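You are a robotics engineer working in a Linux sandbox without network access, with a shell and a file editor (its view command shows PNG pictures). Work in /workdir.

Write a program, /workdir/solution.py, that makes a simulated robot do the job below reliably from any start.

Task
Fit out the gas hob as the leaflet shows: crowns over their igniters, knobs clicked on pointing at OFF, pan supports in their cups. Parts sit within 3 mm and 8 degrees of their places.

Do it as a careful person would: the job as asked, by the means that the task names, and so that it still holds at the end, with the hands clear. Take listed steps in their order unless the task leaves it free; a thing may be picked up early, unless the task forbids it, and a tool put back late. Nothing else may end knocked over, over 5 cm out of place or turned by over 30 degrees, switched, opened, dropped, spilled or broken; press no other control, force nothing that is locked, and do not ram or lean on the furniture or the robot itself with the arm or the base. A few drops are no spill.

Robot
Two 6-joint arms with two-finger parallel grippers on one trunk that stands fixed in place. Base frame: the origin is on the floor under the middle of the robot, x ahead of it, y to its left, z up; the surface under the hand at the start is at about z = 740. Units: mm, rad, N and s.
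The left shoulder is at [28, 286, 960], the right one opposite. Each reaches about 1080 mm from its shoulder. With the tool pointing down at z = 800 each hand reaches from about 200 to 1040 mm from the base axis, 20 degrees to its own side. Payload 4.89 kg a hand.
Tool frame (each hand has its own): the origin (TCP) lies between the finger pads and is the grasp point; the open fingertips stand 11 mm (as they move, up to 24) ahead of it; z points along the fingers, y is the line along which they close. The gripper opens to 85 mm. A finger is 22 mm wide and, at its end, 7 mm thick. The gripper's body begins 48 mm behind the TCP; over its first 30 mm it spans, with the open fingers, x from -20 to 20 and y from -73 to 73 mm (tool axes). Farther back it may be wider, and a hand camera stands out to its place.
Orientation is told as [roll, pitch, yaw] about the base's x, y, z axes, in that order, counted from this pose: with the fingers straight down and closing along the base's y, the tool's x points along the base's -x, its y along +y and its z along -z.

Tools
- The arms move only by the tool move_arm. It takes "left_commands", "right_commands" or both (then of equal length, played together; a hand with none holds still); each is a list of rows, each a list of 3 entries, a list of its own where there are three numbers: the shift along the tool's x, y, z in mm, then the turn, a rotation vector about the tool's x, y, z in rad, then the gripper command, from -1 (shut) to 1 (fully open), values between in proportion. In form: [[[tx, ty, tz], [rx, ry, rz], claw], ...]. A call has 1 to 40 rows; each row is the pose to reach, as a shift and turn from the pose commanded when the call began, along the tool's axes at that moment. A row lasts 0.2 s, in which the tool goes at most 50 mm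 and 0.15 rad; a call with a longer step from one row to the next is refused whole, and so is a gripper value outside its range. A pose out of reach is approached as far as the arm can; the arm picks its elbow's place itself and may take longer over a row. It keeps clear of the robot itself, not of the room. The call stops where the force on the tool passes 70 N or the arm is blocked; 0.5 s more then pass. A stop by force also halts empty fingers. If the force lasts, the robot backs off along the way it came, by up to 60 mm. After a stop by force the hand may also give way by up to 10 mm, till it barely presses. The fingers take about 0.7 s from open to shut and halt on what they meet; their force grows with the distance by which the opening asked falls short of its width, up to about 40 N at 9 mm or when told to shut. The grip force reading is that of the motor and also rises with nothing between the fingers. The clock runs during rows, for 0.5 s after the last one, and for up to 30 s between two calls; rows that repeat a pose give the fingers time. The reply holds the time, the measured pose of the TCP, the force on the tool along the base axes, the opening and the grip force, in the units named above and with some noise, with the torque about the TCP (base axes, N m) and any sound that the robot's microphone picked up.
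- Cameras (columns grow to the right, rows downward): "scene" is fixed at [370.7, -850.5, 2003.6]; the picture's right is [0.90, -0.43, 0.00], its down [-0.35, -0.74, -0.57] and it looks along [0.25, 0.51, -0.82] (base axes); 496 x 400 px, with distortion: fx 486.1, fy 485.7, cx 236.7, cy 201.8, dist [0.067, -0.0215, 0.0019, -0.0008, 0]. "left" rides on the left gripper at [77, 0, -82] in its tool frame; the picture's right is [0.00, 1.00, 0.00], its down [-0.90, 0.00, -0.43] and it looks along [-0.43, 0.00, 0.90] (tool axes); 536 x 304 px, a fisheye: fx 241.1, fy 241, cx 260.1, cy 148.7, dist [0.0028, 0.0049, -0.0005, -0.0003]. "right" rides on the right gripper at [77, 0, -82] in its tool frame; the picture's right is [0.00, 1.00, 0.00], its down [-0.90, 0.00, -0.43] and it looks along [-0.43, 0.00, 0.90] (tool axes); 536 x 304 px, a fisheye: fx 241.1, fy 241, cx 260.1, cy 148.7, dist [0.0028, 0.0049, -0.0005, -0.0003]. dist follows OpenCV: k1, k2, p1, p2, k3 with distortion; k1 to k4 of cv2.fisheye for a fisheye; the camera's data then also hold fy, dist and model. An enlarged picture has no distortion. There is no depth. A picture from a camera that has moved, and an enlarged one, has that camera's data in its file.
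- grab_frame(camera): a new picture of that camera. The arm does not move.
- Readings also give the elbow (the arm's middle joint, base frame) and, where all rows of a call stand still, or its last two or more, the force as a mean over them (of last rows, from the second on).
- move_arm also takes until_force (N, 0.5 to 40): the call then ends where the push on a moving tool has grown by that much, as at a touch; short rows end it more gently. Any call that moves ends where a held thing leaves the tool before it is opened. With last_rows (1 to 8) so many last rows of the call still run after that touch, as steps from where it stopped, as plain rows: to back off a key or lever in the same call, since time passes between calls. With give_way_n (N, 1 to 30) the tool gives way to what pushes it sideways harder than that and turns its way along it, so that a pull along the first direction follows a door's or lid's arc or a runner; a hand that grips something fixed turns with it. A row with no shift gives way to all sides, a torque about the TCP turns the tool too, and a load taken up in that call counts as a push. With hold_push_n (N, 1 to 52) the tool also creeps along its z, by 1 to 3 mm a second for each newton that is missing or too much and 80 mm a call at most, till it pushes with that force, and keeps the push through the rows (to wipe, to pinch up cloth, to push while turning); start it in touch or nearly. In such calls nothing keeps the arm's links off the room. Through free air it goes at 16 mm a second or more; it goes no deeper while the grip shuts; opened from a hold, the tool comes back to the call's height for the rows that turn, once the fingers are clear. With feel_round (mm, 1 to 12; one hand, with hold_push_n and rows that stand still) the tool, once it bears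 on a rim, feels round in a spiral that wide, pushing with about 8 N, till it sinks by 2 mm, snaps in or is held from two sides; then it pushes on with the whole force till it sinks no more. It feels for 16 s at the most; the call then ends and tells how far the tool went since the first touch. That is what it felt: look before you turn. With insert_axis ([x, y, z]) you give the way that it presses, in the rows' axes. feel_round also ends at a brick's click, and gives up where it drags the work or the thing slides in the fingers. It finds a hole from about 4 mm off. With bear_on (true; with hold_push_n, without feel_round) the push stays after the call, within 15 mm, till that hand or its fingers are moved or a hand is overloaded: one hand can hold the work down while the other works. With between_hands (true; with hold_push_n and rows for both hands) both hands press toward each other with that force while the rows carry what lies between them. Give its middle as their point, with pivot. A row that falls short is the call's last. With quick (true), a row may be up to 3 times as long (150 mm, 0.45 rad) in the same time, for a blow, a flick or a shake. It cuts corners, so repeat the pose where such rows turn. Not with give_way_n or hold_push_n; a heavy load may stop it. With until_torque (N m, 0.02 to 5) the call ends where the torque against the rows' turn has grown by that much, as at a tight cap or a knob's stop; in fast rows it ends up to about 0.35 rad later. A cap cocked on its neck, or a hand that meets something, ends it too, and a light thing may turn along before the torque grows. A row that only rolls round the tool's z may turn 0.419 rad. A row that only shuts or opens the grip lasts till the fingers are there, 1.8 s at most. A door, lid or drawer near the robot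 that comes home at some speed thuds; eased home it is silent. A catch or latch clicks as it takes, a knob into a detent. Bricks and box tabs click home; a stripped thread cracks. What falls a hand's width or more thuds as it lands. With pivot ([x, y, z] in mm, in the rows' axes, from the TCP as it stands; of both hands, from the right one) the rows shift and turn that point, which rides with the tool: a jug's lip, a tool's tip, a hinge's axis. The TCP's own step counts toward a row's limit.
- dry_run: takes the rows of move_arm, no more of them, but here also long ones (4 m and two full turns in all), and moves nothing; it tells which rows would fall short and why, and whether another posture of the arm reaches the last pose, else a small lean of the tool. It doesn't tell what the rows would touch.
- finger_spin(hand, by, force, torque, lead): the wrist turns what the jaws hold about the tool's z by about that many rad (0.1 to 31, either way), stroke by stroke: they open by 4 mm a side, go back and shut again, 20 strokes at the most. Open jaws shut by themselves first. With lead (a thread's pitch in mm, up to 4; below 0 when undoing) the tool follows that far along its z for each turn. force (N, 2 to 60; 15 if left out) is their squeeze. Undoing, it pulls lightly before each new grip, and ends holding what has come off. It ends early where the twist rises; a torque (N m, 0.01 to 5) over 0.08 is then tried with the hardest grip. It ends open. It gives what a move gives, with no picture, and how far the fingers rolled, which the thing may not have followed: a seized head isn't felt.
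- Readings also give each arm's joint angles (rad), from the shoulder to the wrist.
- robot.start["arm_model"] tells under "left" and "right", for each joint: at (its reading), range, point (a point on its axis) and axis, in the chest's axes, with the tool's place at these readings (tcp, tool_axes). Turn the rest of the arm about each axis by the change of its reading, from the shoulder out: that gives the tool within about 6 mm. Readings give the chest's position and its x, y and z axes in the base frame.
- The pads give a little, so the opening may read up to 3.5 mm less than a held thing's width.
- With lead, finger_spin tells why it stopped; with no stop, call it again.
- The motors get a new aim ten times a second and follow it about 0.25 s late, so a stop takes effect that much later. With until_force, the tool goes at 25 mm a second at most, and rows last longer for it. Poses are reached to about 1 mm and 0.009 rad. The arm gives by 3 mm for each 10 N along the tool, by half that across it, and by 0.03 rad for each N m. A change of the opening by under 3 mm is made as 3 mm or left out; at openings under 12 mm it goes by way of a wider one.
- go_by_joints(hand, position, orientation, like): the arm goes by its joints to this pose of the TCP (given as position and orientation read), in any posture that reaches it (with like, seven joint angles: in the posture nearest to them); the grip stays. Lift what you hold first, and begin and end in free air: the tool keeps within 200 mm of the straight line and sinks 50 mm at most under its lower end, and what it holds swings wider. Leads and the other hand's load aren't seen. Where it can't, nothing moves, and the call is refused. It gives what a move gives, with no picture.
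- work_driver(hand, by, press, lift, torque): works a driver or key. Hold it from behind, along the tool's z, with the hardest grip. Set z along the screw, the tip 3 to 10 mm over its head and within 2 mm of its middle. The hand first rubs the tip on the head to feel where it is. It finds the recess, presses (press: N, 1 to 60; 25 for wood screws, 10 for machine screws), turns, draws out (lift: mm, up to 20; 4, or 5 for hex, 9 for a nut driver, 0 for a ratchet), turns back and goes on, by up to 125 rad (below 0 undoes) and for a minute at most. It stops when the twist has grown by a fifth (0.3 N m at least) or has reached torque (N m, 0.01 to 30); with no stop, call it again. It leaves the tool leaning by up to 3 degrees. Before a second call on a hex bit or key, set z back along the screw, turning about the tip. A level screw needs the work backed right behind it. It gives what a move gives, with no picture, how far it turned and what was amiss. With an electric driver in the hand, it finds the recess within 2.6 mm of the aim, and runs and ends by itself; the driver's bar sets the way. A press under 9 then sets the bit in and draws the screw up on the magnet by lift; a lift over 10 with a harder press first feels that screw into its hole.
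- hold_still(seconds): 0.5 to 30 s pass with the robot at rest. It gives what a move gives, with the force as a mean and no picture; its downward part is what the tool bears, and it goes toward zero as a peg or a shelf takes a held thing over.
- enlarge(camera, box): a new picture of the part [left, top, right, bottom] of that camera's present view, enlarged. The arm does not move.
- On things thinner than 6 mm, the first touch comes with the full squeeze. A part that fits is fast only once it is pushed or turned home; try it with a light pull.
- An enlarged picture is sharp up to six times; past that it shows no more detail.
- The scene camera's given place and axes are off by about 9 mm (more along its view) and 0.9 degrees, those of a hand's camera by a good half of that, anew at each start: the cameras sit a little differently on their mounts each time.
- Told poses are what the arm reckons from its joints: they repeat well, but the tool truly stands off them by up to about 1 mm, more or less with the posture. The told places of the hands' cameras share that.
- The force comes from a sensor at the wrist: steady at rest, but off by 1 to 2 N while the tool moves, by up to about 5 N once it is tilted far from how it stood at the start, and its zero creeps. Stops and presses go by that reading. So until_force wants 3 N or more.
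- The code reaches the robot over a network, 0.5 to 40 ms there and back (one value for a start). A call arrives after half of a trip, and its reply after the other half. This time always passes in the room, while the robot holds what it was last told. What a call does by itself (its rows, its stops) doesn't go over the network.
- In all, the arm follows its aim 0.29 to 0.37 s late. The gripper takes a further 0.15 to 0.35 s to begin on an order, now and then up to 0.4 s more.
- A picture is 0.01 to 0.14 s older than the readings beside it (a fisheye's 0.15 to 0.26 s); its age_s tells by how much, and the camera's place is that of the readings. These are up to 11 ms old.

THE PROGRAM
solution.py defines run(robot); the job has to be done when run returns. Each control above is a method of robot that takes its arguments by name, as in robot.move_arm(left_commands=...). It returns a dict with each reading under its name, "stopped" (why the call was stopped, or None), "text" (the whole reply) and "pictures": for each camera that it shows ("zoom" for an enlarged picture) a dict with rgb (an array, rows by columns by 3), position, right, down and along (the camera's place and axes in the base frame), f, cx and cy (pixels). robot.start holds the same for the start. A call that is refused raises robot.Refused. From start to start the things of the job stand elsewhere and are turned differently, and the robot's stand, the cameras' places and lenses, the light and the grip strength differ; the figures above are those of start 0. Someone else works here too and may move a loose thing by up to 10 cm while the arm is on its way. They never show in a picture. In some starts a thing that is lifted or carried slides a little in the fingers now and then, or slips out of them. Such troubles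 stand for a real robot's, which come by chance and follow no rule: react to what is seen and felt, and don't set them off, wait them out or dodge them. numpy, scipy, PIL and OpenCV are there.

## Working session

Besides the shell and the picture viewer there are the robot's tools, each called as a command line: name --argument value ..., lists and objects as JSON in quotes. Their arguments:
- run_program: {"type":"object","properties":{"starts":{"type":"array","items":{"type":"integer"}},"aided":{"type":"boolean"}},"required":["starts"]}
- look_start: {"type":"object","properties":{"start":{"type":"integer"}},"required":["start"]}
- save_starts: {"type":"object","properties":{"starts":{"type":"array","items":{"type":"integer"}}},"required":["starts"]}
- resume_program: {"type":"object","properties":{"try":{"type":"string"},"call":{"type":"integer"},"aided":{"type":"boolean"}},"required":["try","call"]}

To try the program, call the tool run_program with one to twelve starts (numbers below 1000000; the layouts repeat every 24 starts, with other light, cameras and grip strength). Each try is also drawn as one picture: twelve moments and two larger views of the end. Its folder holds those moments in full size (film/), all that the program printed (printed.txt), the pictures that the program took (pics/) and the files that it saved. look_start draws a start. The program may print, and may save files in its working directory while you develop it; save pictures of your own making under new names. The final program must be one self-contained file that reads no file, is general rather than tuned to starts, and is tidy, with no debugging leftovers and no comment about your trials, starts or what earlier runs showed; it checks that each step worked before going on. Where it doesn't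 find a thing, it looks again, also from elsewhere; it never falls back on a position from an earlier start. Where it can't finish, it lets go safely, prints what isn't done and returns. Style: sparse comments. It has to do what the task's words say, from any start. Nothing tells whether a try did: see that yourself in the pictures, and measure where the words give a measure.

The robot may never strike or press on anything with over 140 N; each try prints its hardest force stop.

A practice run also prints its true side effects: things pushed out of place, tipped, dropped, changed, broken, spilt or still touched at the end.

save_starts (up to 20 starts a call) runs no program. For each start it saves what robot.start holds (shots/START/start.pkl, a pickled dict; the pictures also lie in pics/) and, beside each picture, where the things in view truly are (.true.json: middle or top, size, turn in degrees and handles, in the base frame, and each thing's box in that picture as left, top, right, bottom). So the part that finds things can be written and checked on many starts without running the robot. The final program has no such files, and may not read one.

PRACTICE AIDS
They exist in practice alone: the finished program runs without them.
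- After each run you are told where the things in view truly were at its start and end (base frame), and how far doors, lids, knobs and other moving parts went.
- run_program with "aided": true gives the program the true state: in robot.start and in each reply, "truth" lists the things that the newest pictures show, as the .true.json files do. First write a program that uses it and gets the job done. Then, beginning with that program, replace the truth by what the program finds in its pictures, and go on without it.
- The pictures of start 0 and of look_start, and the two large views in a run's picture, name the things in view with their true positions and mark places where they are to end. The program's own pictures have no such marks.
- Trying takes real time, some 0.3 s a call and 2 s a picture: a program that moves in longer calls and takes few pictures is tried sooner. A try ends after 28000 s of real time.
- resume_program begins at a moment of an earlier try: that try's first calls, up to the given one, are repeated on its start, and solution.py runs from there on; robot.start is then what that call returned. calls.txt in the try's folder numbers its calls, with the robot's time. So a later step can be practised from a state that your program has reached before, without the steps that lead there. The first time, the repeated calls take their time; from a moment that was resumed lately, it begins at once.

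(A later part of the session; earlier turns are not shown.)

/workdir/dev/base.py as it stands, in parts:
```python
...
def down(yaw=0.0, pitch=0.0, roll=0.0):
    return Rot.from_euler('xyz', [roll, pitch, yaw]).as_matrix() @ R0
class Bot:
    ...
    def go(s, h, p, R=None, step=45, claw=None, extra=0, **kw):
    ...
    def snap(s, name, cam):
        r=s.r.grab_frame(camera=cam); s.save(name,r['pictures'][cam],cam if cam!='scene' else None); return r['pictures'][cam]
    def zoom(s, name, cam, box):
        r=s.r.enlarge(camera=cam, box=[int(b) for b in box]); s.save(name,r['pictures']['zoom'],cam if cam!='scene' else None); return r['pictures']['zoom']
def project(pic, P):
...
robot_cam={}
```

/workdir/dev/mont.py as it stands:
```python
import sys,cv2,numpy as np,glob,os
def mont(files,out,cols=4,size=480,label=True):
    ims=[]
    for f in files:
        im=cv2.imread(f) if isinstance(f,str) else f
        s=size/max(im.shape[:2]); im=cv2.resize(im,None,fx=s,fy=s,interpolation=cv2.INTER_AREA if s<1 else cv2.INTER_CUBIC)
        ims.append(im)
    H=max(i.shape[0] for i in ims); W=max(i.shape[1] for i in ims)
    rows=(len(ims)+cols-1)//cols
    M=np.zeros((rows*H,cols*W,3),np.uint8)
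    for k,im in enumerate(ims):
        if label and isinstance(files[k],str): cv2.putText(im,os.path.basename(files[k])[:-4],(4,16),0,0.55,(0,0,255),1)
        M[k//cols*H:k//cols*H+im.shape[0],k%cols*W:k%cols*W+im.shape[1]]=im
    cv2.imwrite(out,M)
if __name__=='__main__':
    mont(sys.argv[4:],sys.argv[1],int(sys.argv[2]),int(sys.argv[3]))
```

View /workdir/v/a.png

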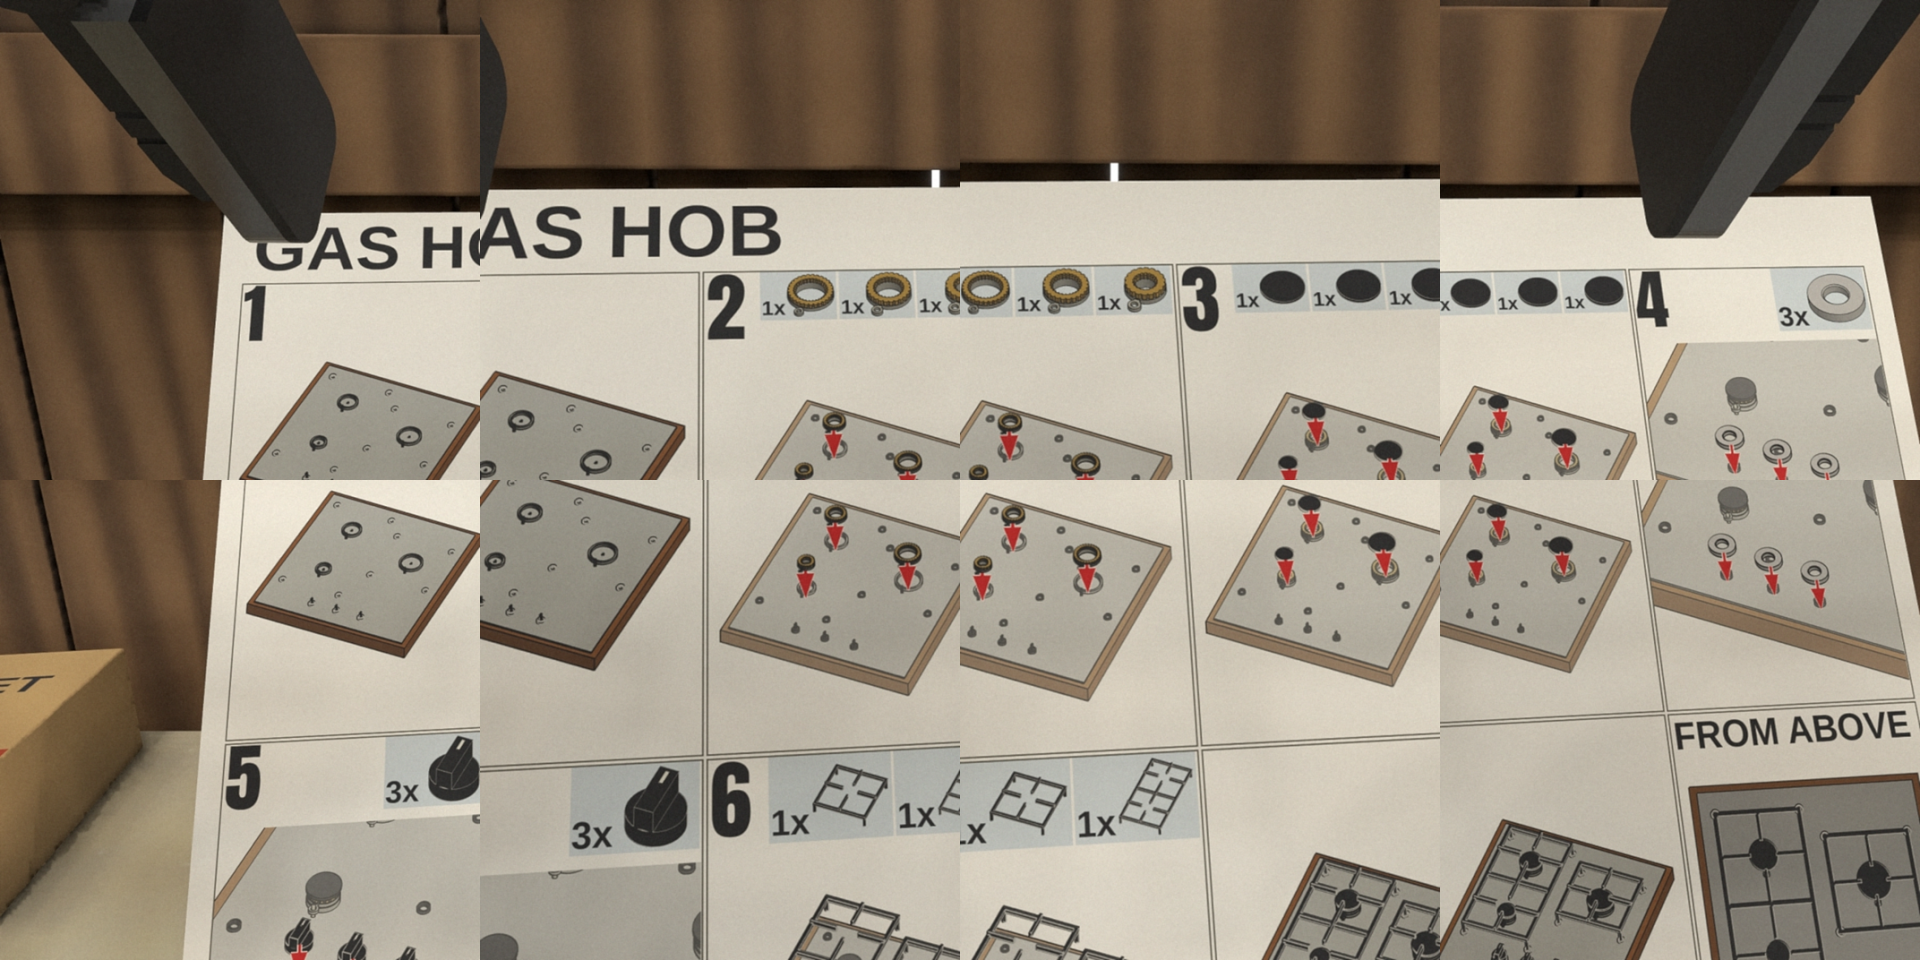

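View /workdir/v/b.png

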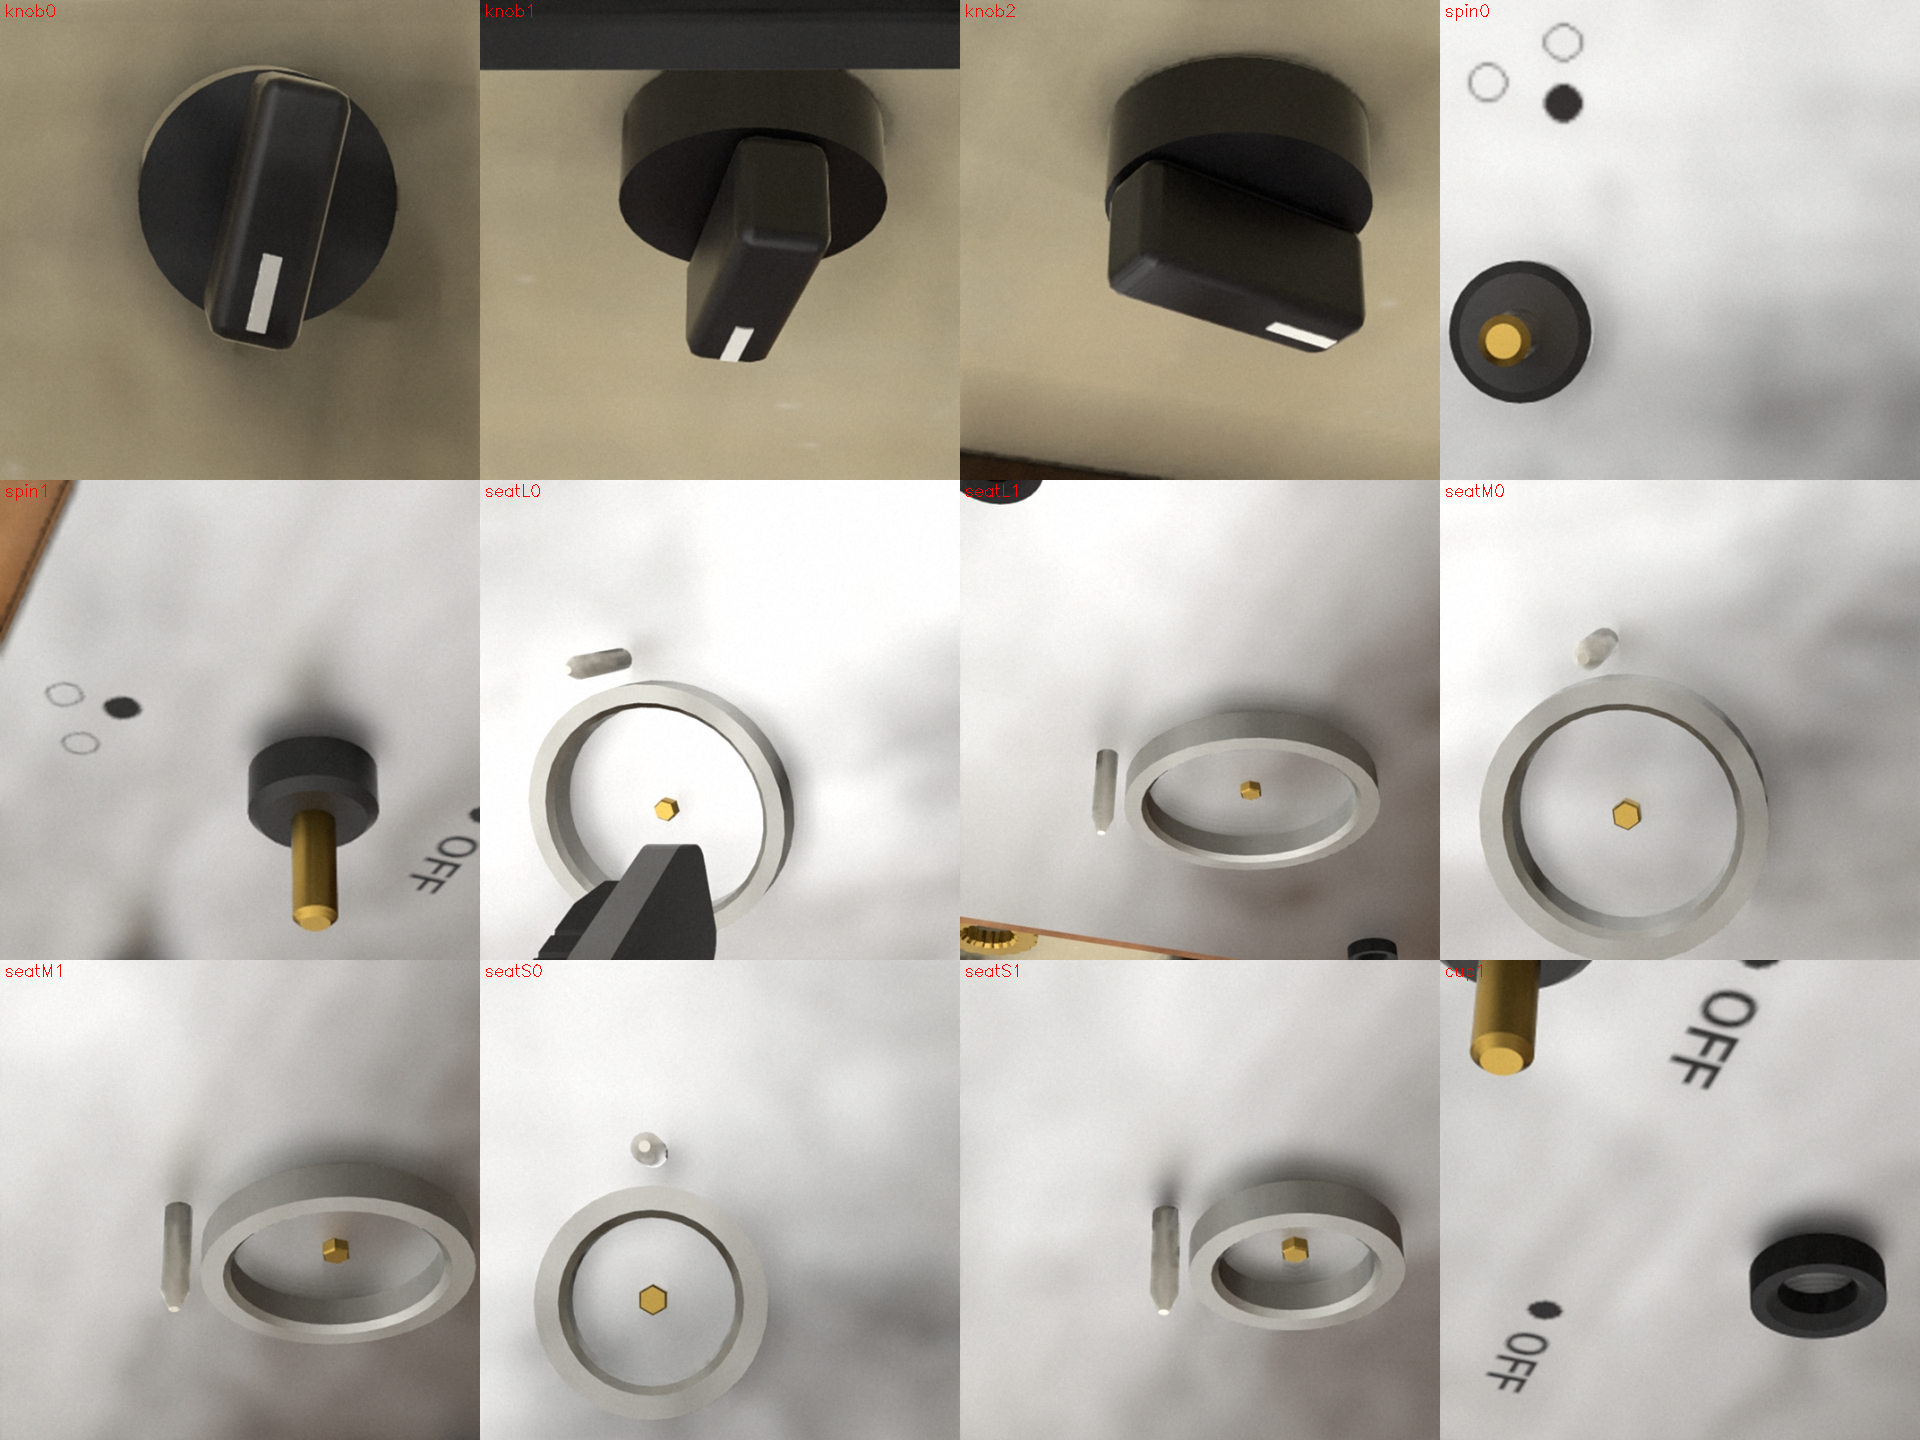

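View /workdir/v/c.png

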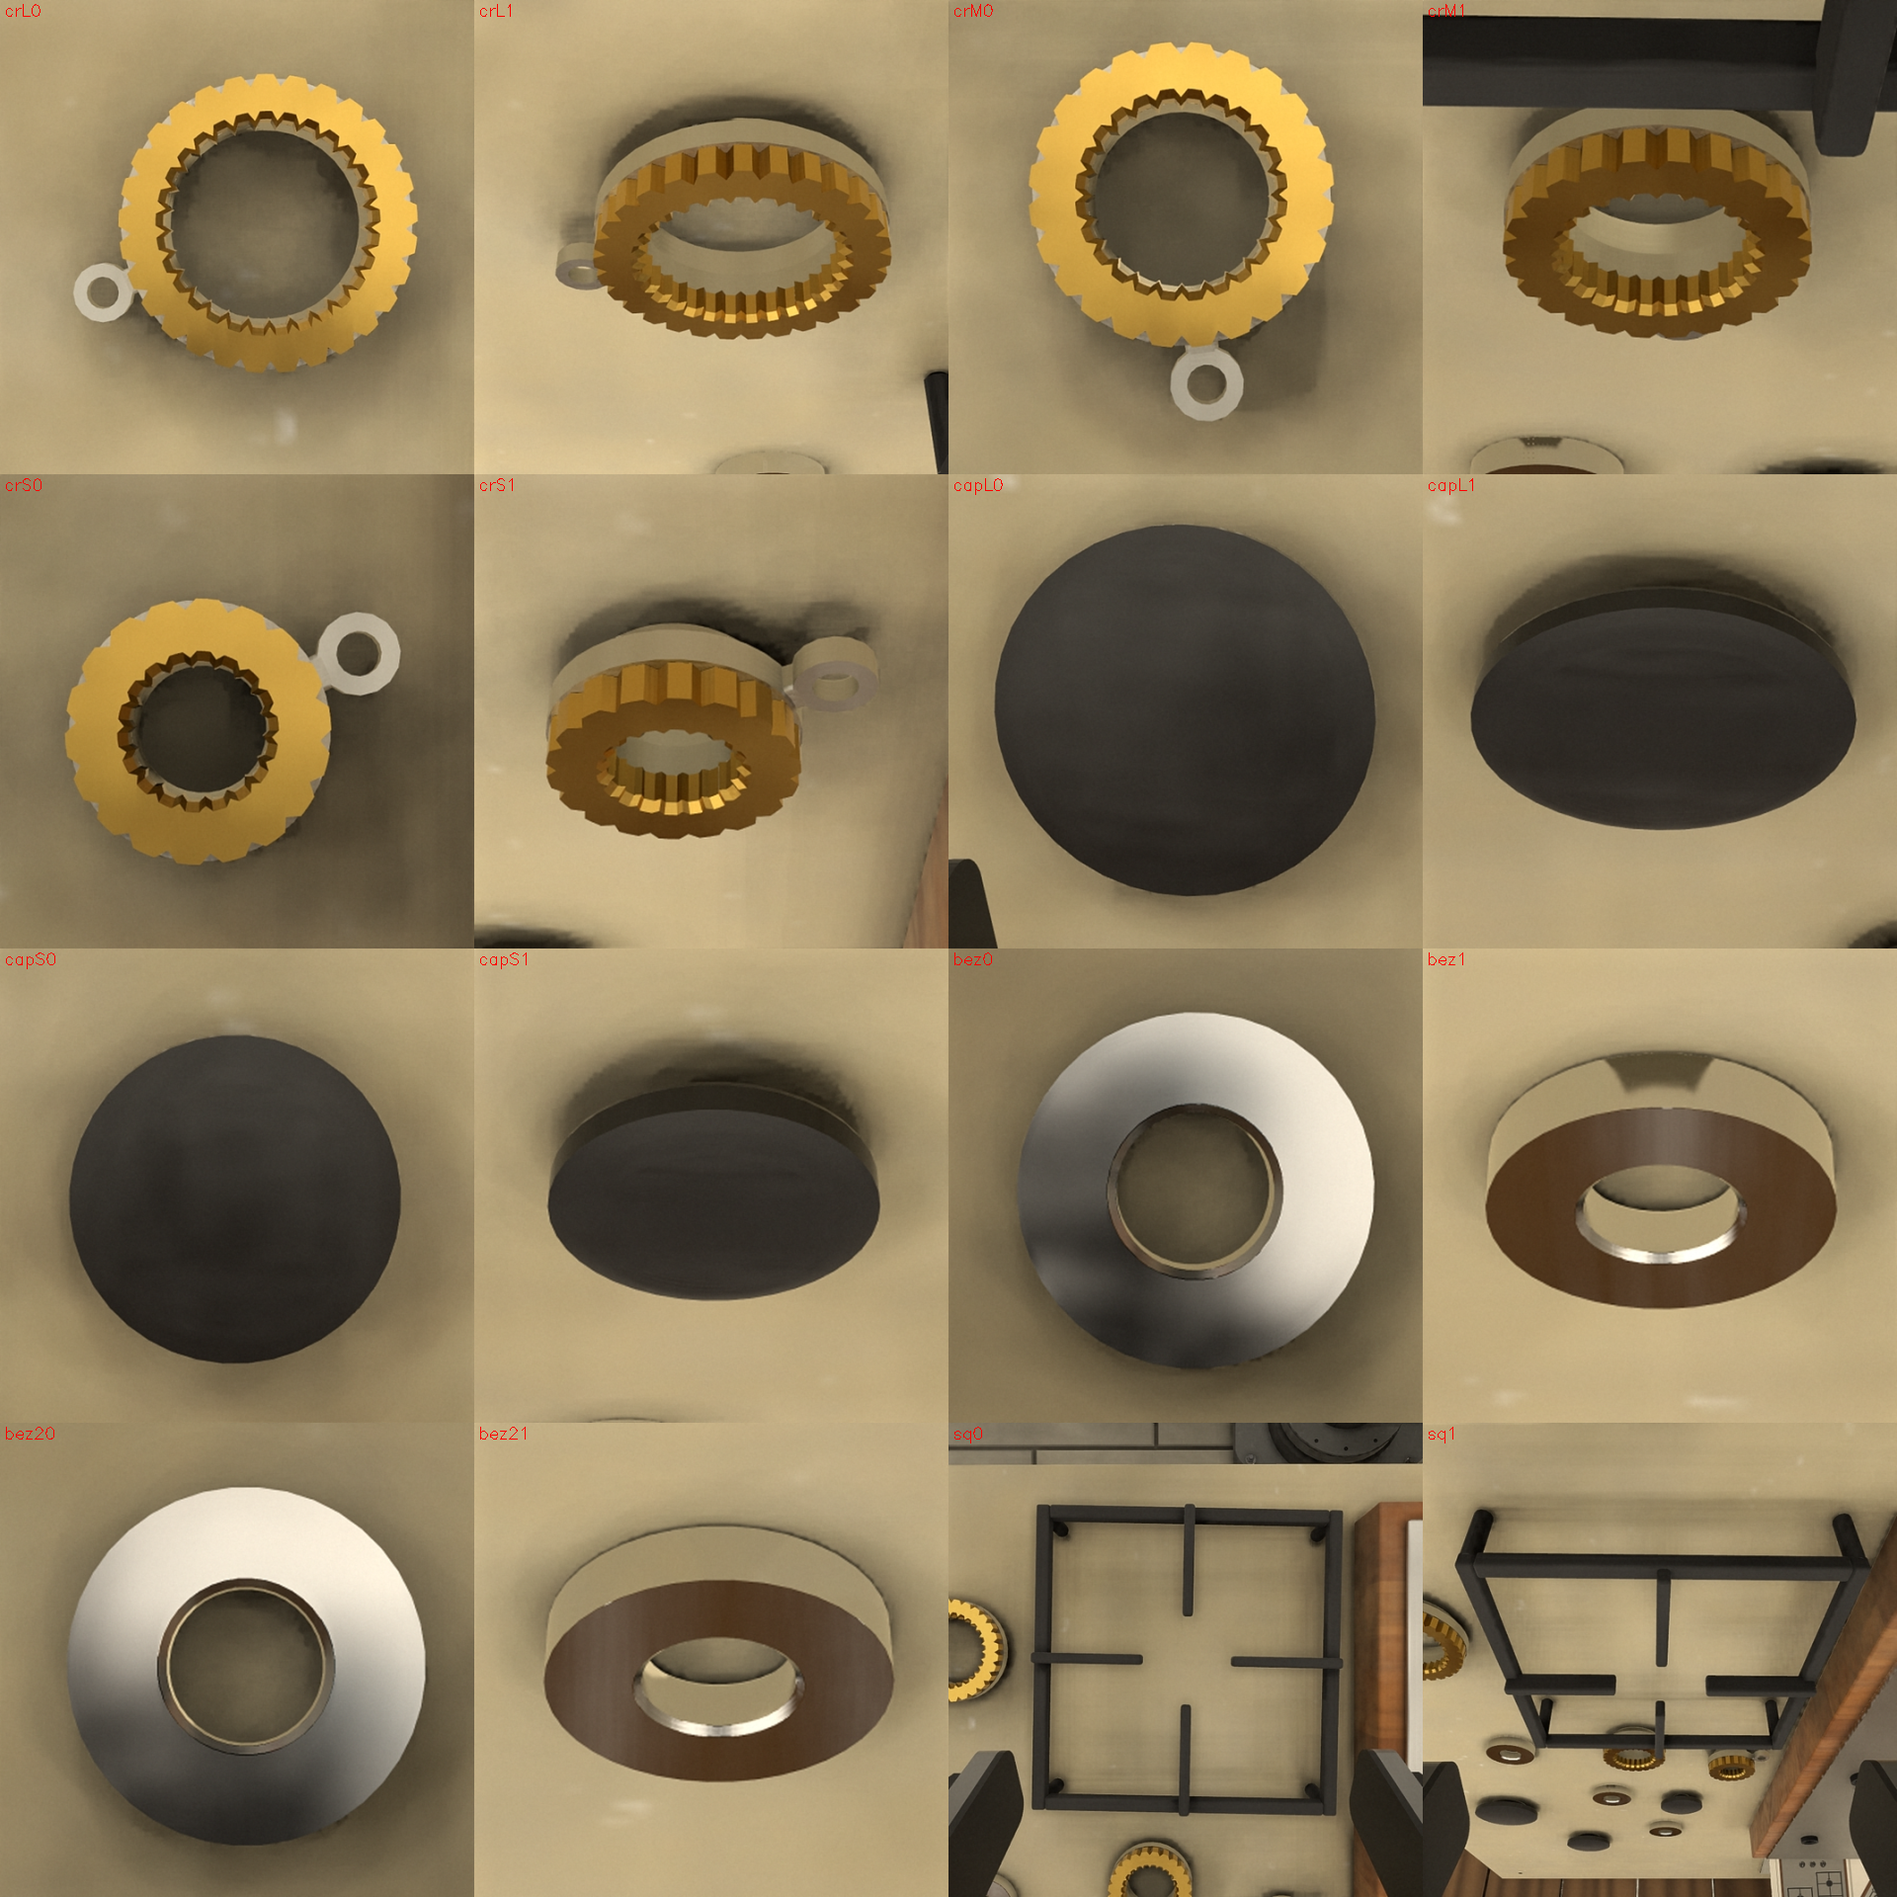

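```bash
cd /workdir; python3 - <<'EOF'
import json,glob,pickle,numpy as np,collections
S=collections.defaultdict(set)
for s in range(40):
    for f in glob.glob(f'shots/{s}/pics/*.true.json'):
        for t in json.load(open(f))['things']:
            S[t['name']].add((tuple(t['size']),tuple(t['foot_top_z']),t['tilt'],tuple(sorted(t.keys()))==('box','centre','foot_top_z','name','size','tilt','yaw')))
for k,v in S.items(): print(k,v)
for s in (0,12,36):
    d=pickle.load(open(f'shots/{s}/start.pkl','rb'))
    for h in ('left','right'):
        m=d['arm_model'][h]; P=np.array(m['point']); A=np.array(m['axis'])
        print(s,h,P[0],'lat',np.round((P-P[0])@A[1],1),'up',np.linalg.norm(np.cross(P[3]-P[1],A[1])).round(1),'fore',np.linalg.norm(np.cross(P[4]-P[3],A[1])).round(1),'d5',np.linalg.norm(np.cross(P[6]-P[5],A[6])).round(1),'d6',((np.array(m['tcp'])-P[5])@np.array(m['tool_axes'])[2]).round(1), m['range']==d['arm_model']['left']['range'])
EOF
cat > dev/e3.py <<'EOF'
def run(robot):
    b=Bot(robot)
    for h in ('left','right'): robot_cam[h]=robot.start['pictures'][h]
    for h,sg in (('left',1),('right',-1)):
        o='right' if h=='left' else 'left'
        b.go(o,[450,-sg*600,1050],down())
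        k=0
        for (x,y,z,yaw,pitch) in [(700,40,1000,0,0.44),(640,40,920,0,0),(700,0,950,1.5,0.2),(640,0,900,0.3,0.3),(700,40,950,-1.5,0),(720,0,930,-2.9*sg,0.0),(650,0,960,-1.5*sg,0.3),(760,0,900,0,-0.2),(580,40,900,0,0.2)]:
            b.go(h,[x,y,z],down(yaw,pitch),extra=2)
            b.snap(f'{h}{k}f',h)
            b.zoom(f'{h}{k}a',h,[110,10,270,170]); b.zoom(f'{h}{k}b',h,[250,10,410,170]); b.zoom(f'{h}{k}c',h,[190,140,330,280]); k+=1
        b.go(h,[600,sg*300,1000],down())
    # servo behaviour
    h='right'
    print(robot.hold_still(seconds=1.0)['text'])
    for row in ([0,0,0,0],[0.3,0,0,0],[0.3,0,0,0],[0.3,0,0,0],[-0.3,0,0,0],[-0.3,0,0,0],[0,0.3,0,0],[0,0.3,0,0],[0,-0.3,0,0],[0,0,0,0.002],[0,0,0,0.002],[0,0,0,0.002],[0,0,0,-0.002],[0,0,0,-0.002],[0,0,0,-0.002],[30,0,0,0],[0,0,0,0],[-30,0,0,0],[0,0,0,0],[0,0,30,0],[0,0,-30,0]):
        r=robot.move_arm(right_commands=[[row[:3],[0,0,row[3]],1.0]])
        print('S',row,r['right_position'],r['right_orientation'],r['right_joint angles'])
    b.last=r
    b.go(h,[700,-330,900],down(1.2),extra=2)
    b.snap('sc','scene')
    for w,c in enumerate((1,0.5,0,-0.5,-1)):
        b.go(h,[700,-330,900],down(1.2),claw=c,extra=5)
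        b.snap(f'fing{w}',h); b.zoom(f'fingz{w}',h,[150,150,370,304])
    p=robot.grab_frame(camera='scene')['pictures']['scene']
    uv=project(p,[700,-330,980])[0]
    b.zoom('hand0','scene',[uv[0]-50,uv[1]-50,uv[0]+50,uv[1]+50])
    print(robot.dry_run(right_commands=[[[-500,0,0],[0,0,0],1]]))
EOF
cat dev/base.py dev/e3.py > solution.py
```

```text
small burner crown {((41.0, 55.0, 20.0), (740.0, 760.0), 0, True), ((41.0, 55.0, 20.0), (740.0, 760.0), 0, False)}
small burner cap {((46.0, 46.0, 14.0), (740.0, 754.0), 0, False), ((46.0, 46.0, 14.0), (740.0, 754.0), 0, True)}
medium burner crown {((52.0, 67.0, 20.0), (740.0, 760.0), 0, True)}
medium burner cap {((58.0, 58.0, 14.0), (740.0, 754.0), 0, False), ((58.0, 58.0, 14.0), (740.0, 754.0), 0, True)}
large burner crown {((64.0, 79.0, 20.0), (740.0, 760.0), 0, True)}
large burner cap {((70.0, 70.0, 14.0), (740.0, 754.0), 0, False), ((70.0, 70.0, 14.0), (740.0, 754.0), 0, True)}
knob bezel {((41.0, 41.0, 8.0), (740.0, 748.0), 0, False), ((41.0, 41.0, 8.0), (740.0, 748.0), 0, True)}
long pan support {((181.0, 342.0, 47.0), (740.0, 787.0), 0, True)}
square pan support {((181.0, 181.0, 47.0), (740.0, 787.0), 0, True)}
hob knob {((35.0, 35.0, 28.0), (740.0, 768.0), 0, False), ((35.0, 35.0, 28.0), (740.0, 768.0), 0, True)}
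0 left [ 60. 420.   0.] lat [   0.  -138.1 -138.1   -7.    -7.  -134.  -134. ] up 425.0 fore 391.9 d5 100.1 d6 242.0 True
0 right [  60. -420.    0.] lat [  0. 138. 138.   7.   7. 134. 134.] up 425.0 fore 391.9 d5 100.0 d6 242.1 True
12 left [ 60. 420.   0.] lat [   0.  -138.  -138.    -7.    -7.  -134.1 -134. ] up 425.0 fore 392.0 d5 100.0 d6 242.0 True
12 right [  60. -420.    0.] lat [  0.  138.  138.    7.1   7.  134.  134. ] up 425.0 fore 392.0 d5 100.0 d6 242.0 True
36 left [ 60. 420.   0.] lat [   0.  -138.  -138.    -7.    -7.  -134.  -134.2] up 425.0 fore 392.0 d5 100.0 d6 242.1 True
36 right [  60. -420.    0.] lat [  0. 138. 138.   7.   7. 134. 134.] up 425.0 fore 392.0 d5 100.0 d6 242.0 True
```

run_program --starts '[0]' --aided true

```text
start 0: the program ran to its end; ended at 98 s after 136 calls; force stops 0; side effects: none; picture: runs/006_start0/film.png
truly, at the start (base frame, mm): small burner crown middle [748.0, -269.0, 750.0], turned -154.0 degrees; small burner cap middle [867.0, -317.0, 747.0], turned -68.0 degrees; medium burner crown middle [729.0, -361.0, 750.0], turned 98.0 degrees; medium burner cap middle [1021.0, -440.0, 747.0], turned -167.0 degrees; large burner crown middle [570.0, -496.0, 750.0], turned 23.0 degrees; large burner cap middle [895.0, -519.0, 747.0], turned 106.0 degrees; knob bezel middle [974.0, -335.0, 744.0], turned 141.0 degrees; knob bezel middle [852.0, -393.0, 744.0], turned 30.0 degrees; knob bezel middle [739.0, -475.0, 744.0], turned -112.0 degrees; long pan support middle [631.0, 403.0, 763.0], turned -90.0 degrees; square pan support middle [574.0, -338.0, 763.0], turned -91.0 degrees; hob knob middle [1057.0, 338.0, 754.0], turned 169.0 degrees; hob knob middle [866.0, 382.0, 754.0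], turned -102.0 degrees; hob knob middle [917.0, 536.0, 754.0], turned -46.0 degrees
truly, at the end (base frame, mm): small burner crown middle [748.0, -269.0, 750.0], turned -154.0 degrees; small burner cap middle [867.0, -317.0, 747.0], turned -68.0 degrees; medium burner crown middle [729.0, -361.0, 750.0], turned 98.0 degrees; medium burner cap middle [1021.0, -440.0, 747.0], turned -167.0 degrees; large burner crown middle [570.0, -496.0, 750.0], turned 23.0 degrees; large burner cap middle [895.0, -519.0, 747.0], turned 106.0 degrees; knob bezel middle [974.0, -335.0, 744.0], turned 141.0 degrees; knob bezel middle [852.0, -393.0, 744.0], turned 30.0 degrees; knob bezel middle [739.0, -475.0, 744.0], turned -112.0 degrees; long pan support middle [631.0, 403.0, 763.0], turned -90.0 degrees; square pan support middle [574.0, -338.0, 763.0], turned -91.0 degrees; hob knob middle [1057.0, 338.0, 754.0], turned 169.0 degrees; hob knob middle [866.0, 382.0, 754.0], turned -102.0 degrees; hob knob middle [917.0, 536.0, 754.0], turned -46.0 degrees
.4, -330.3, 899.8] [-0.005, 0.005, 1.199] F [-0.4, 0.3, 0.1] w 0.0 None t 97.9
{'stopped': None, 'text': 'right hand would fall short: row 1 (row 1: joint 3 at its end (1 is at the shoulder); short by 102.0 mm and 0.0 rad; no clear posture reaches the last pose from here)', 'right hand would fall short': 'row 1 (row 1: joint 3 at its end (1 is at the shoulder); short by 102.0 mm and 0.0 rad; no clear posture reaches the last pose from here)', 'truth': [{'name': 'small burner crown', 'centre': [748.0, -269.0, 750.0], 'size': [41.0, 55.0, 20.0], 'yaw': -154.0, 'tilt': 0, 'foot_top_z': [740.0, 760.0]}, {'name': 'small burner cap', 'centre': [867.0, -317.0, 747.0], 'size': [46.0, 46.0, 14.0], 'yaw': -68.0, 'tilt': 0, 'foot_top_z':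 [740.0, 754.0]}, {'name': 'medium burner crown', 'centre': [729.0, -361.0, 750.0], 'size': [52.0, 67.0, 20.0], 'yaw': 98.0, 'tilt': 0, 'foot_top_z': [740.0, 760.0]}, {'name': 'medium burner cap', 'centre': [1021.0, -440.0, 747.0], 'size': [58.0, 58.0, 14.0], 'yaw': -167.0, 'tilt': 0, 'foot_top_z': [740.0, 754.0]}, {'name': 'large burner crown', 'centre': [570.0, -496.0, 750.0], 'size': [64.0, 79.0, 20.0], 'yaw': 23.0, 'tilt': 0, 'foot_top_z': [740.0, 760.0]}, {'name': 'large burner cap', 'centre': [895.0, -519.0, 747.0], 'size': [70.0, 70.0, 14.0], 'yaw': 106.0, 'tilt': 0, 'foot_top_z': [740.0, 754.0]}, {'name': 'knob bezel', 'centre': [974.0, -335.0, 744.0], 'size': [41.0, 41.0, 8.0], 'yaw': 141.0, 'tilt': 0, 'foot_top_z': [740.0, 748.0]}, {'name': 'knob bezel', 'centre': [852.0, -393.0, 744.0], 'size': [41.0, 41.0, 8.0], 'yaw': 30.0, 'tilt': 0, 'foot_top_z': [740.0, 748.0]}, {'name': 'knob bezel', 'centre': [739.0, -475.0, 744.0], 'size': [41.0, 41.0, 8.0], 'yaw': -112.0, 'tilt': 0, 'foot_top_z': [740.0, 748.0]}, {'name': 'long pan support', 'centre': [631.0, 403.0, 763.0], 'size': [181.0, 342.0, 47.0], 'yaw': -90.0, 'tilt': 0, 'foot_top_z': [740.0, 787.0]}, {'name': 'square pan support', 'centre': [574.0, -338.0, 763.0], 'size': [181.0, 181.0, 47.0], 'yaw': -91.0, 'tilt': 0, 'foot_top_z': [740.0, 787.0]}, {'name': 'hob knob', 'centre': [1057.0, 338.0, 754.0], 'size': [35.0, 35.0, 28.0], 'yaw': 169.0, 'tilt': 0, 'foot_top_z': [740.0, 768.0]}, {'name': 'hob knob', 'centre': [866.0, 382.0, 754.0], 'size': [35.0, 35.0, 28.0], 'yaw': -102.0, 'tilt': 0, 'foot_top_z': [740.0, 768.0]}, {'name': 'hob knob', 'centre': [917.0, 536.0, 754.0], 'size': [35.0, 35.0, 28.0], 'yaw': -46.0, 'tilt': 0, 'foot_top_z': [740.0, 768.0]}], 'pictures': {}}
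```

```bash
cd /workdir; D=runs/006_start0; grep -E '^S|^go' $D/printed.txt | cut -c1-150; python3 dev/mont.py v/a.png 4 400 $D/fingz[024].png $D/hand0.png $D/left0a.png $D/left1b.png $D/left2c.png $D/right5a.png; python3 - <<'EOF'
import json,glob
for s in range(40):
    for f in glob.glob(f'shots/{s}/pics/*.true.json'):
        for t in json.load(open(f))['things']:
            if len(t)!=7: print(s,t); raise SystemExit
EOF
```

```text
go right [ 450 -600 1050] -> [450.7, -600.0, 1050.4] [0.0, 0.0, 0.0] F [0.7, 0.6, -0.1] w 85.0 None t 3.5
go left [ 700   40 1000] -> [700.1, 39.7, 999.8] [-0.002, 0.445, -0.003] F [-1.8, 1.4, -0.5] w 85.0 None t 5.5
go left [640  40 920] -> [639.2, 40.1, 920.2] [-0.004, -0.003, 0.002] F [0.3, -0.2, -0.3] w 85.0 None t 7.5
go left [700   0 950] -> [700.8, -0.0, 949.8] [-0.002, 0.197, 1.499] F [-1.1, 0.3, -0.6] w 85.0 None t 10.8
go left [640   0 900] -> [639.8, 0.3, 899.9] [-0.002, 0.299, 0.3] F [-1.3, 1.4, -0.6] w 85.0 None t 13.8
go left [700  40 950] -> [700.6, 39.2, 950.5] [-0.003, 0.002, -1.501] F [-0.5, 0.0, -0.3] w 85.0 None t 17.6
go left [720   0 930] -> [719.6, 0.3, 929.3] [0.0, -0.004, -2.897] F [-0.6, 0.3, 0.2] w 85.0 None t 20.7
go left [650   0 960] -> [649.6, 0.2, 959.4] [0.005, 0.3, -1.499] F [0.7, 0.4, 0.1] w 85.0 None t 24.1
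go left [760   0 900] -> [760.3, -0.2, 900.3] [0.005, -0.201, -0.003] F [0.5, -0.2, -0.1] w 85.0 None t 27.7
go left [580  40 900] -> [579.9, 40.4, 899.8] [-0.002, 0.203, -0.005] F [-1.0, 0.4, -0.3] w 85.0 None t 29.8
go left [ 600  300 1000] -> [599.1, 300.5, 999.9] [-0.005, -0.002, 0.002] F [-0.3, -0.4, -0.3] w 85.0 None t 32.0
go left [ 450  600 1050] -> [448.4, 599.2, 1051.8] [0.002, -0.004, 0.002] F [-0.3, -0.3, 0.1] w 85.0 None t 34.4
go right [ 700   40 1000] -> [695.2, 31.2, 1000.0] [0.003, 0.428, 0.002] F [0.9, -1.0, -0.9] w 85.0 None t 38.6
go right [640  40 920] -> [639.6, 39.8, 920.1] [-0.002, 0.007, -0.005] F [0.3, 0.2, 0.4] w 85.0 None t 41.6
go right [700   0 950] -> [699.6, -0.4, 950.1] [-0.005, 0.202, 1.501] F [0.4, 0.6, -0.4] w 85.0 None t 45.0
go right [640   0 900] -> [639.9, -0.1, 899.8] [0.003, 0.298, 0.304] F [1.0, -0.3, -0.4] w 85.0 None t 47.9
go right [700  40 950] -> [699.9, 40.3, 950.2] [-0.004, -0.001, -1.503] F [0.0, 0.0, -0.4] w 85.0 None t 51.9
go right [720   0 930] -> [713.1, 14.9, 938.1] [0.0, 0.002, -2.646] F [-0.1, 0.4, 0.5] w 85.0 None t 54.5
go right [650   0 960] -> [712.6, 14.0, 938.2] [0.0, 0.002, -2.644] F [0.2, 0.7, 0.5] w 85.0 None t 55.4
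go right [760   0 900] -> [760.0, 0.3, 899.9] [0.004, -0.199, -0.004] F [-0.9, 0.9, 0.8] w 85.0 None t 60.4
go right [580  40 900] -> [579.9, 39.9, 899.7] [-0.001, 0.199, 0.004] F [0.9, -0.3, -0.5] w 85.0 None t 62.5
go right [ 600 -300 1000] -> [599.0, -299.8, 999.5] [0.005, 0.004, -0.002] F [0.2, 0.2, 0.3] w 85.0 None t 65.8
S [0, 0, 0, 0] [599.1, -299.8, 999.4] [0.005, 0.004, -0.002] [-0.028, 0.164, 0.0, 1.765, 1.925, 1.566, -0.026]
S [0.3, 0, 0, 0] [598.8, -300.6, 999.3] [0.005, 0.004, -0.002] [-0.03, 0.162, 0.0, 1.766, 1.925, 1.566, -0.028]
S [0.3, 0, 0, 0] [598.8, -300.5, 999.4] [0.005, 0.004, -0.002] [-0.03, 0.162, 0.0, 1.766, 1.925, 1.566, -0.028]
S [0.3, 0, 0, 0] [598.8, -300.5, 999.3] [0.005, 0.004, -0.002] [-0.03, 0.162, 0.0, 1.766, 1.925, 1.566, -0.028]
S [-0.3, 0, 0, 0] [598.8, -300.5, 999.3] [0.005, 0.004, -0.002] [-0.03, 0.162, 0.0, 1.766, 1.925, 1.566, -0.028]
S [-0.3, 0, 0, 0] [598.8, -300.5, 999.3] [0.005, 0.004, -0.002] [-0.03, 0.162, 0.0, 1.766, 1.925, 1.566, -0.028]
S [0, 0.3, 0, 0] [598.8, -300.5, 999.3] [0.005, 0.004, -0.002] [-0.03, 0.162, 0.0, 1.766, 1.925, 1.566, -0.028]
S [0, 0.3, 0, 0] [599.2, -299.8, 999.6] [0.005, 0.004, -0.002] [-0.028, 0.164, 0.0, 1.765, 1.925, 1.566, -0.026]
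S [0, -0.3, 0, 0] [599.2, -299.8, 999.6] [0.005, 0.004, -0.002] [-0.028, 0.164, 0.0, 1.765, 1.925, 1.566, -0.026]
S [0, 0, 0, 0.002] [599.2, -299.8, 999.6] [0.005, 0.004, -0.002] [-0.028, 0.164, 0.0, 1.765, 1.925, 1.566, -0.026]
S [0, 0, 0, 0.002] [598.6, -300.7, 999.3] [0.005, 0.004, -0.011] [-0.03, 0.162, 0.0, 1.766, 1.925, 1.566, -0.019]
S [0, 0, 0, 0.002] [598.7, -300.7, 999.4] [0.005, 0.004, -0.011] [-0.03, 0.162, 0.0, 1.766, 1.925, 1.566, -0.019]
S [0, 0, 0, -0.002] [598.7, -300.7, 999.4] [0.005, 0.004, -0.011] [-0.03, 0.162, 0.0, 1.766, 1.925, 1.566, -0.019]
S [0, 0, 0, -0.002] [598.7, -300.7, 999.4] [0.005, 0.004, -0.011] [-0.03, 0.162, 0.0, 1.766, 1.925, 1.566, -0.019]
S [0, 0, 0, -0.002] [598.7, -300.7, 999.4] [0.005, 0.003, -0.002] [-0.03, 0.162, 0.0, 1.766, 1.925, 1.566, -0.028]
S [30, 0, 0, 0] [569.0, -300.0, 999.4] [0.005, 0.002, -0.002] [-0.03, 0.094, 0.0, 1.847, 1.939, 1.566, -0.028]
S [0, 0, 0, 0] [568.9, -300.1, 999.6] [0.005, 0.003, -0.002] [-0.03, 0.094, 0.0, 1.845, 1.936, 1.566, -0.028]
S [-30, 0, 0, 0] [599.2, -300.0, 999.7] [0.004, 0.003, -0.002] [-0.028, 0.164, 0.0, 1.763, 1.923, 1.567, -0.026]
S [0, 0, 0, 0] [598.9, -300.2, 999.8] [0.001, 0.0, -0.002] [-0.026, 0.162, 0.0, 1.766, 1.929, 1.569, -0.024]
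S [0, 0, 30, 0] [598.6, -300.0, 970.0] [0.001, 0.002, -0.002] [-0.026, 0.19, 0.0, 1.817, 2.005, 1.569, -0.024]
S [0, 0, -30, 0] [598.9, -300.1, 1000.1] [0.001, 0.0, -0.002] [-0.026, 0.161, 0.0, 1.768, 1.93, 1.569, -0.024]
go right [ 700 -330  900] -> [699.9, -329.7, 899.1] [0.0, 0.004, 1.197] F [-0.4, 0.3, 0.5] w 85.0 None t 88.5
go right [ 700 -330  900] -> [699.5, -330.7, 900.0] [-0.001, -0.005, 1.197] F [-0.2, 0.5, -0.1] w 85.0 None t 90.3
go right [ 700 -330  900] -> [699.7, -329.9, 900.0] [-0.002, 0.004, 1.206] F [0.0, 0.4, 0.5] w 64.4 None t 92.2
go right [ 700 -330  900] -> [700.5, -330.2, 900.1] [0.005, -0.003, 1.198] F [-0.2, 0.0, 0.1] w 42.1 None t 94.1
go right [ 700 -330  900] -> [699.9, -329.7, 900.2] [0.005, -0.003, 1.198] F [0.1, 0.2, 0.3] w 21.1 None t 96.0
go right [ 700 -330  900] -> [700.4, -330.3, 899.8] [-0.005, 0.005, 1.199] F [-0.4, 0.3, 0.1] w 0.0 None t 97.9
0 {'name': 'medium burner cap', 'centre': [1021.0, -440.0, 747.0], 'size': [58.0, 58.0, 14.0], 'yaw': -167.0, 'tilt': 0, 'foot_top_z': [740.0, 754.0]}
```

View /workdir/v/a.png

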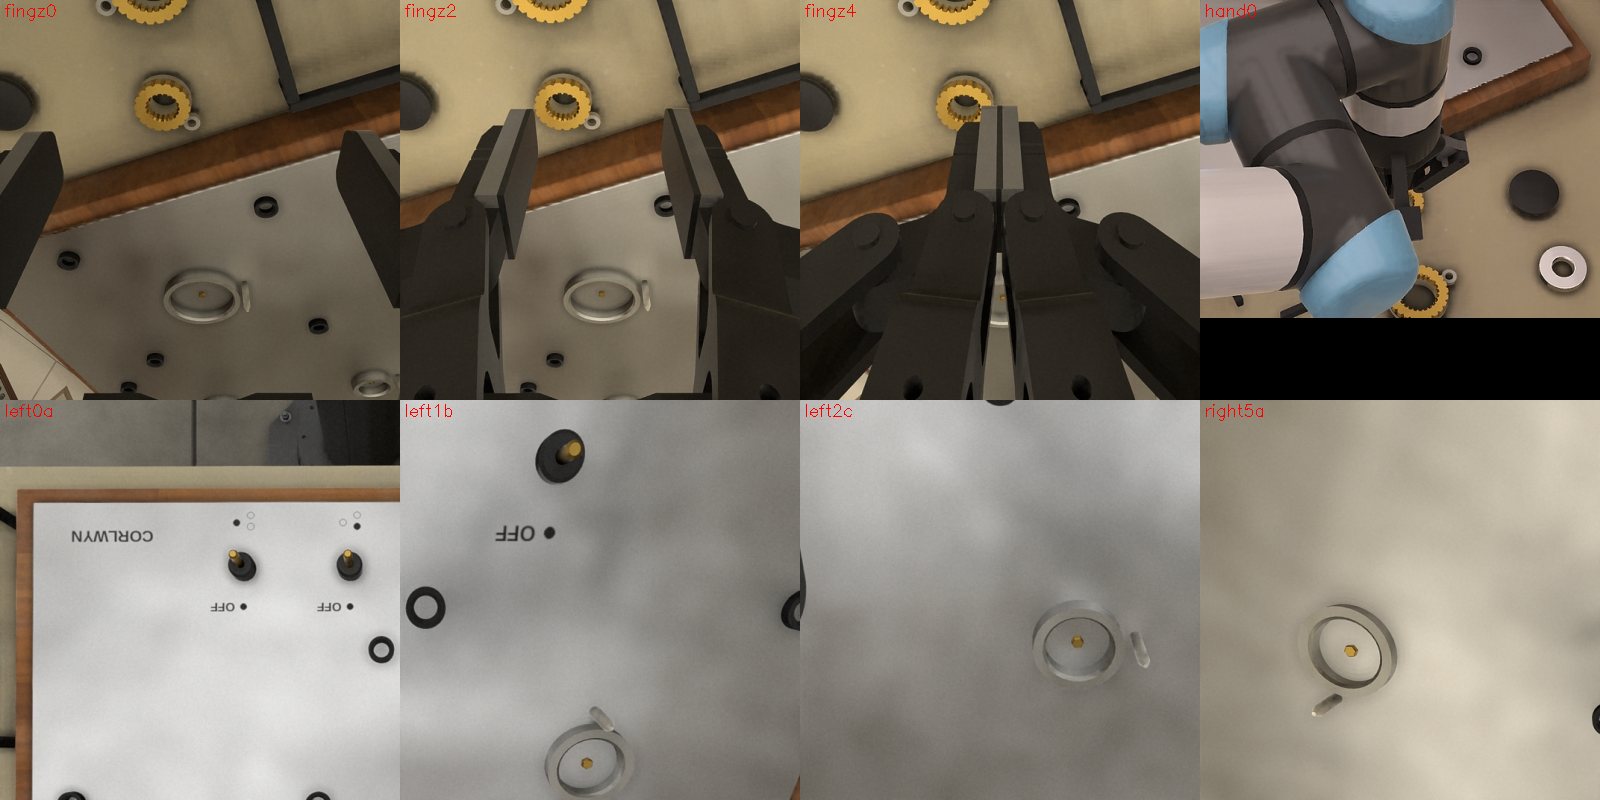

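```bash
cd /workdir; python3 - <<'EOF'
import pickle,numpy as np,cv2,sys
sys.path.insert(0,'dev')
from mont import mont
rows=[]
for s in range(40):
    d=pickle.load(open(f'shots/{s}/start.pkl','rb'))
    for h in ('right','left'):
        im=d['pictures'][h]['rgb']; c=im[20:170,100:430].astype(float)
        g=c.mean(2); n=np.median(np.abs(g-cv2.GaussianBlur(g,(0,0),1.5)))
        lap=np.percentile(np.abs(cv2.Laplacian(g,cv2.CV_64F)),99.5)/np.percentile(np.abs(cv2.Laplacian(cv2.GaussianBlur(g,(0,0),1.5),cv2.CV_64F)),99.5)
        rows.append((s,h,np.median(c.reshape(-1,3),0),n,lap,(c>=254).mean()))
R=np.array([[r[2].mean(),r[2][0]/r[2][2],r[3],r[4],r[5]] for r in rows])
print(np.percentile(R,[0,5,25,50,75,95,100],axis=0).round(2))
idx=[]
for k in range(5):
    o=np.argsort(R[:,k]); idx+=[o[0],o[-1]]
idx=list(dict.fromkeys(idx))[:9]
ims=[]
for i in idx:
    s,h=rows[i][:2]; im=pickle.load(open(f'shots/{s}/start.pkl','rb'))['pictures'][h]['rgb'][...,::-1].copy(); cv2.putText(im,f'{s}{h}',(5,20),0,0.7,(0,255,255),2); ims.append(im)
mont(ims,'v/a.png',3,536)
EOF
```

```text
[[1.2967e+02 9.5000e-01 6.1000e-01 2.6300e+00 0.0000e+00]
 [1.3433e+02 1.0100e+00 6.4000e-01 2.8500e+00 0.0000e+00]
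 [1.4883e+02 1.1000e+00 8.9000e-01 3.5900e+00 0.0000e+00]
 [1.6267e+02 1.1900e+00 1.1100e+00 4.4500e+00 0.0000e+00]
 [1.7617e+02 1.2400e+00 1.4000e+00 5.3800e+00 6.0000e-02]
 [2.1337e+02 1.3300e+00 1.8100e+00 6.8100e+00 1.8000e-01]
 [2.2833e+02 1.4300e+00 1.9600e+00 7.6100e+00 3.8000e-01]]
```

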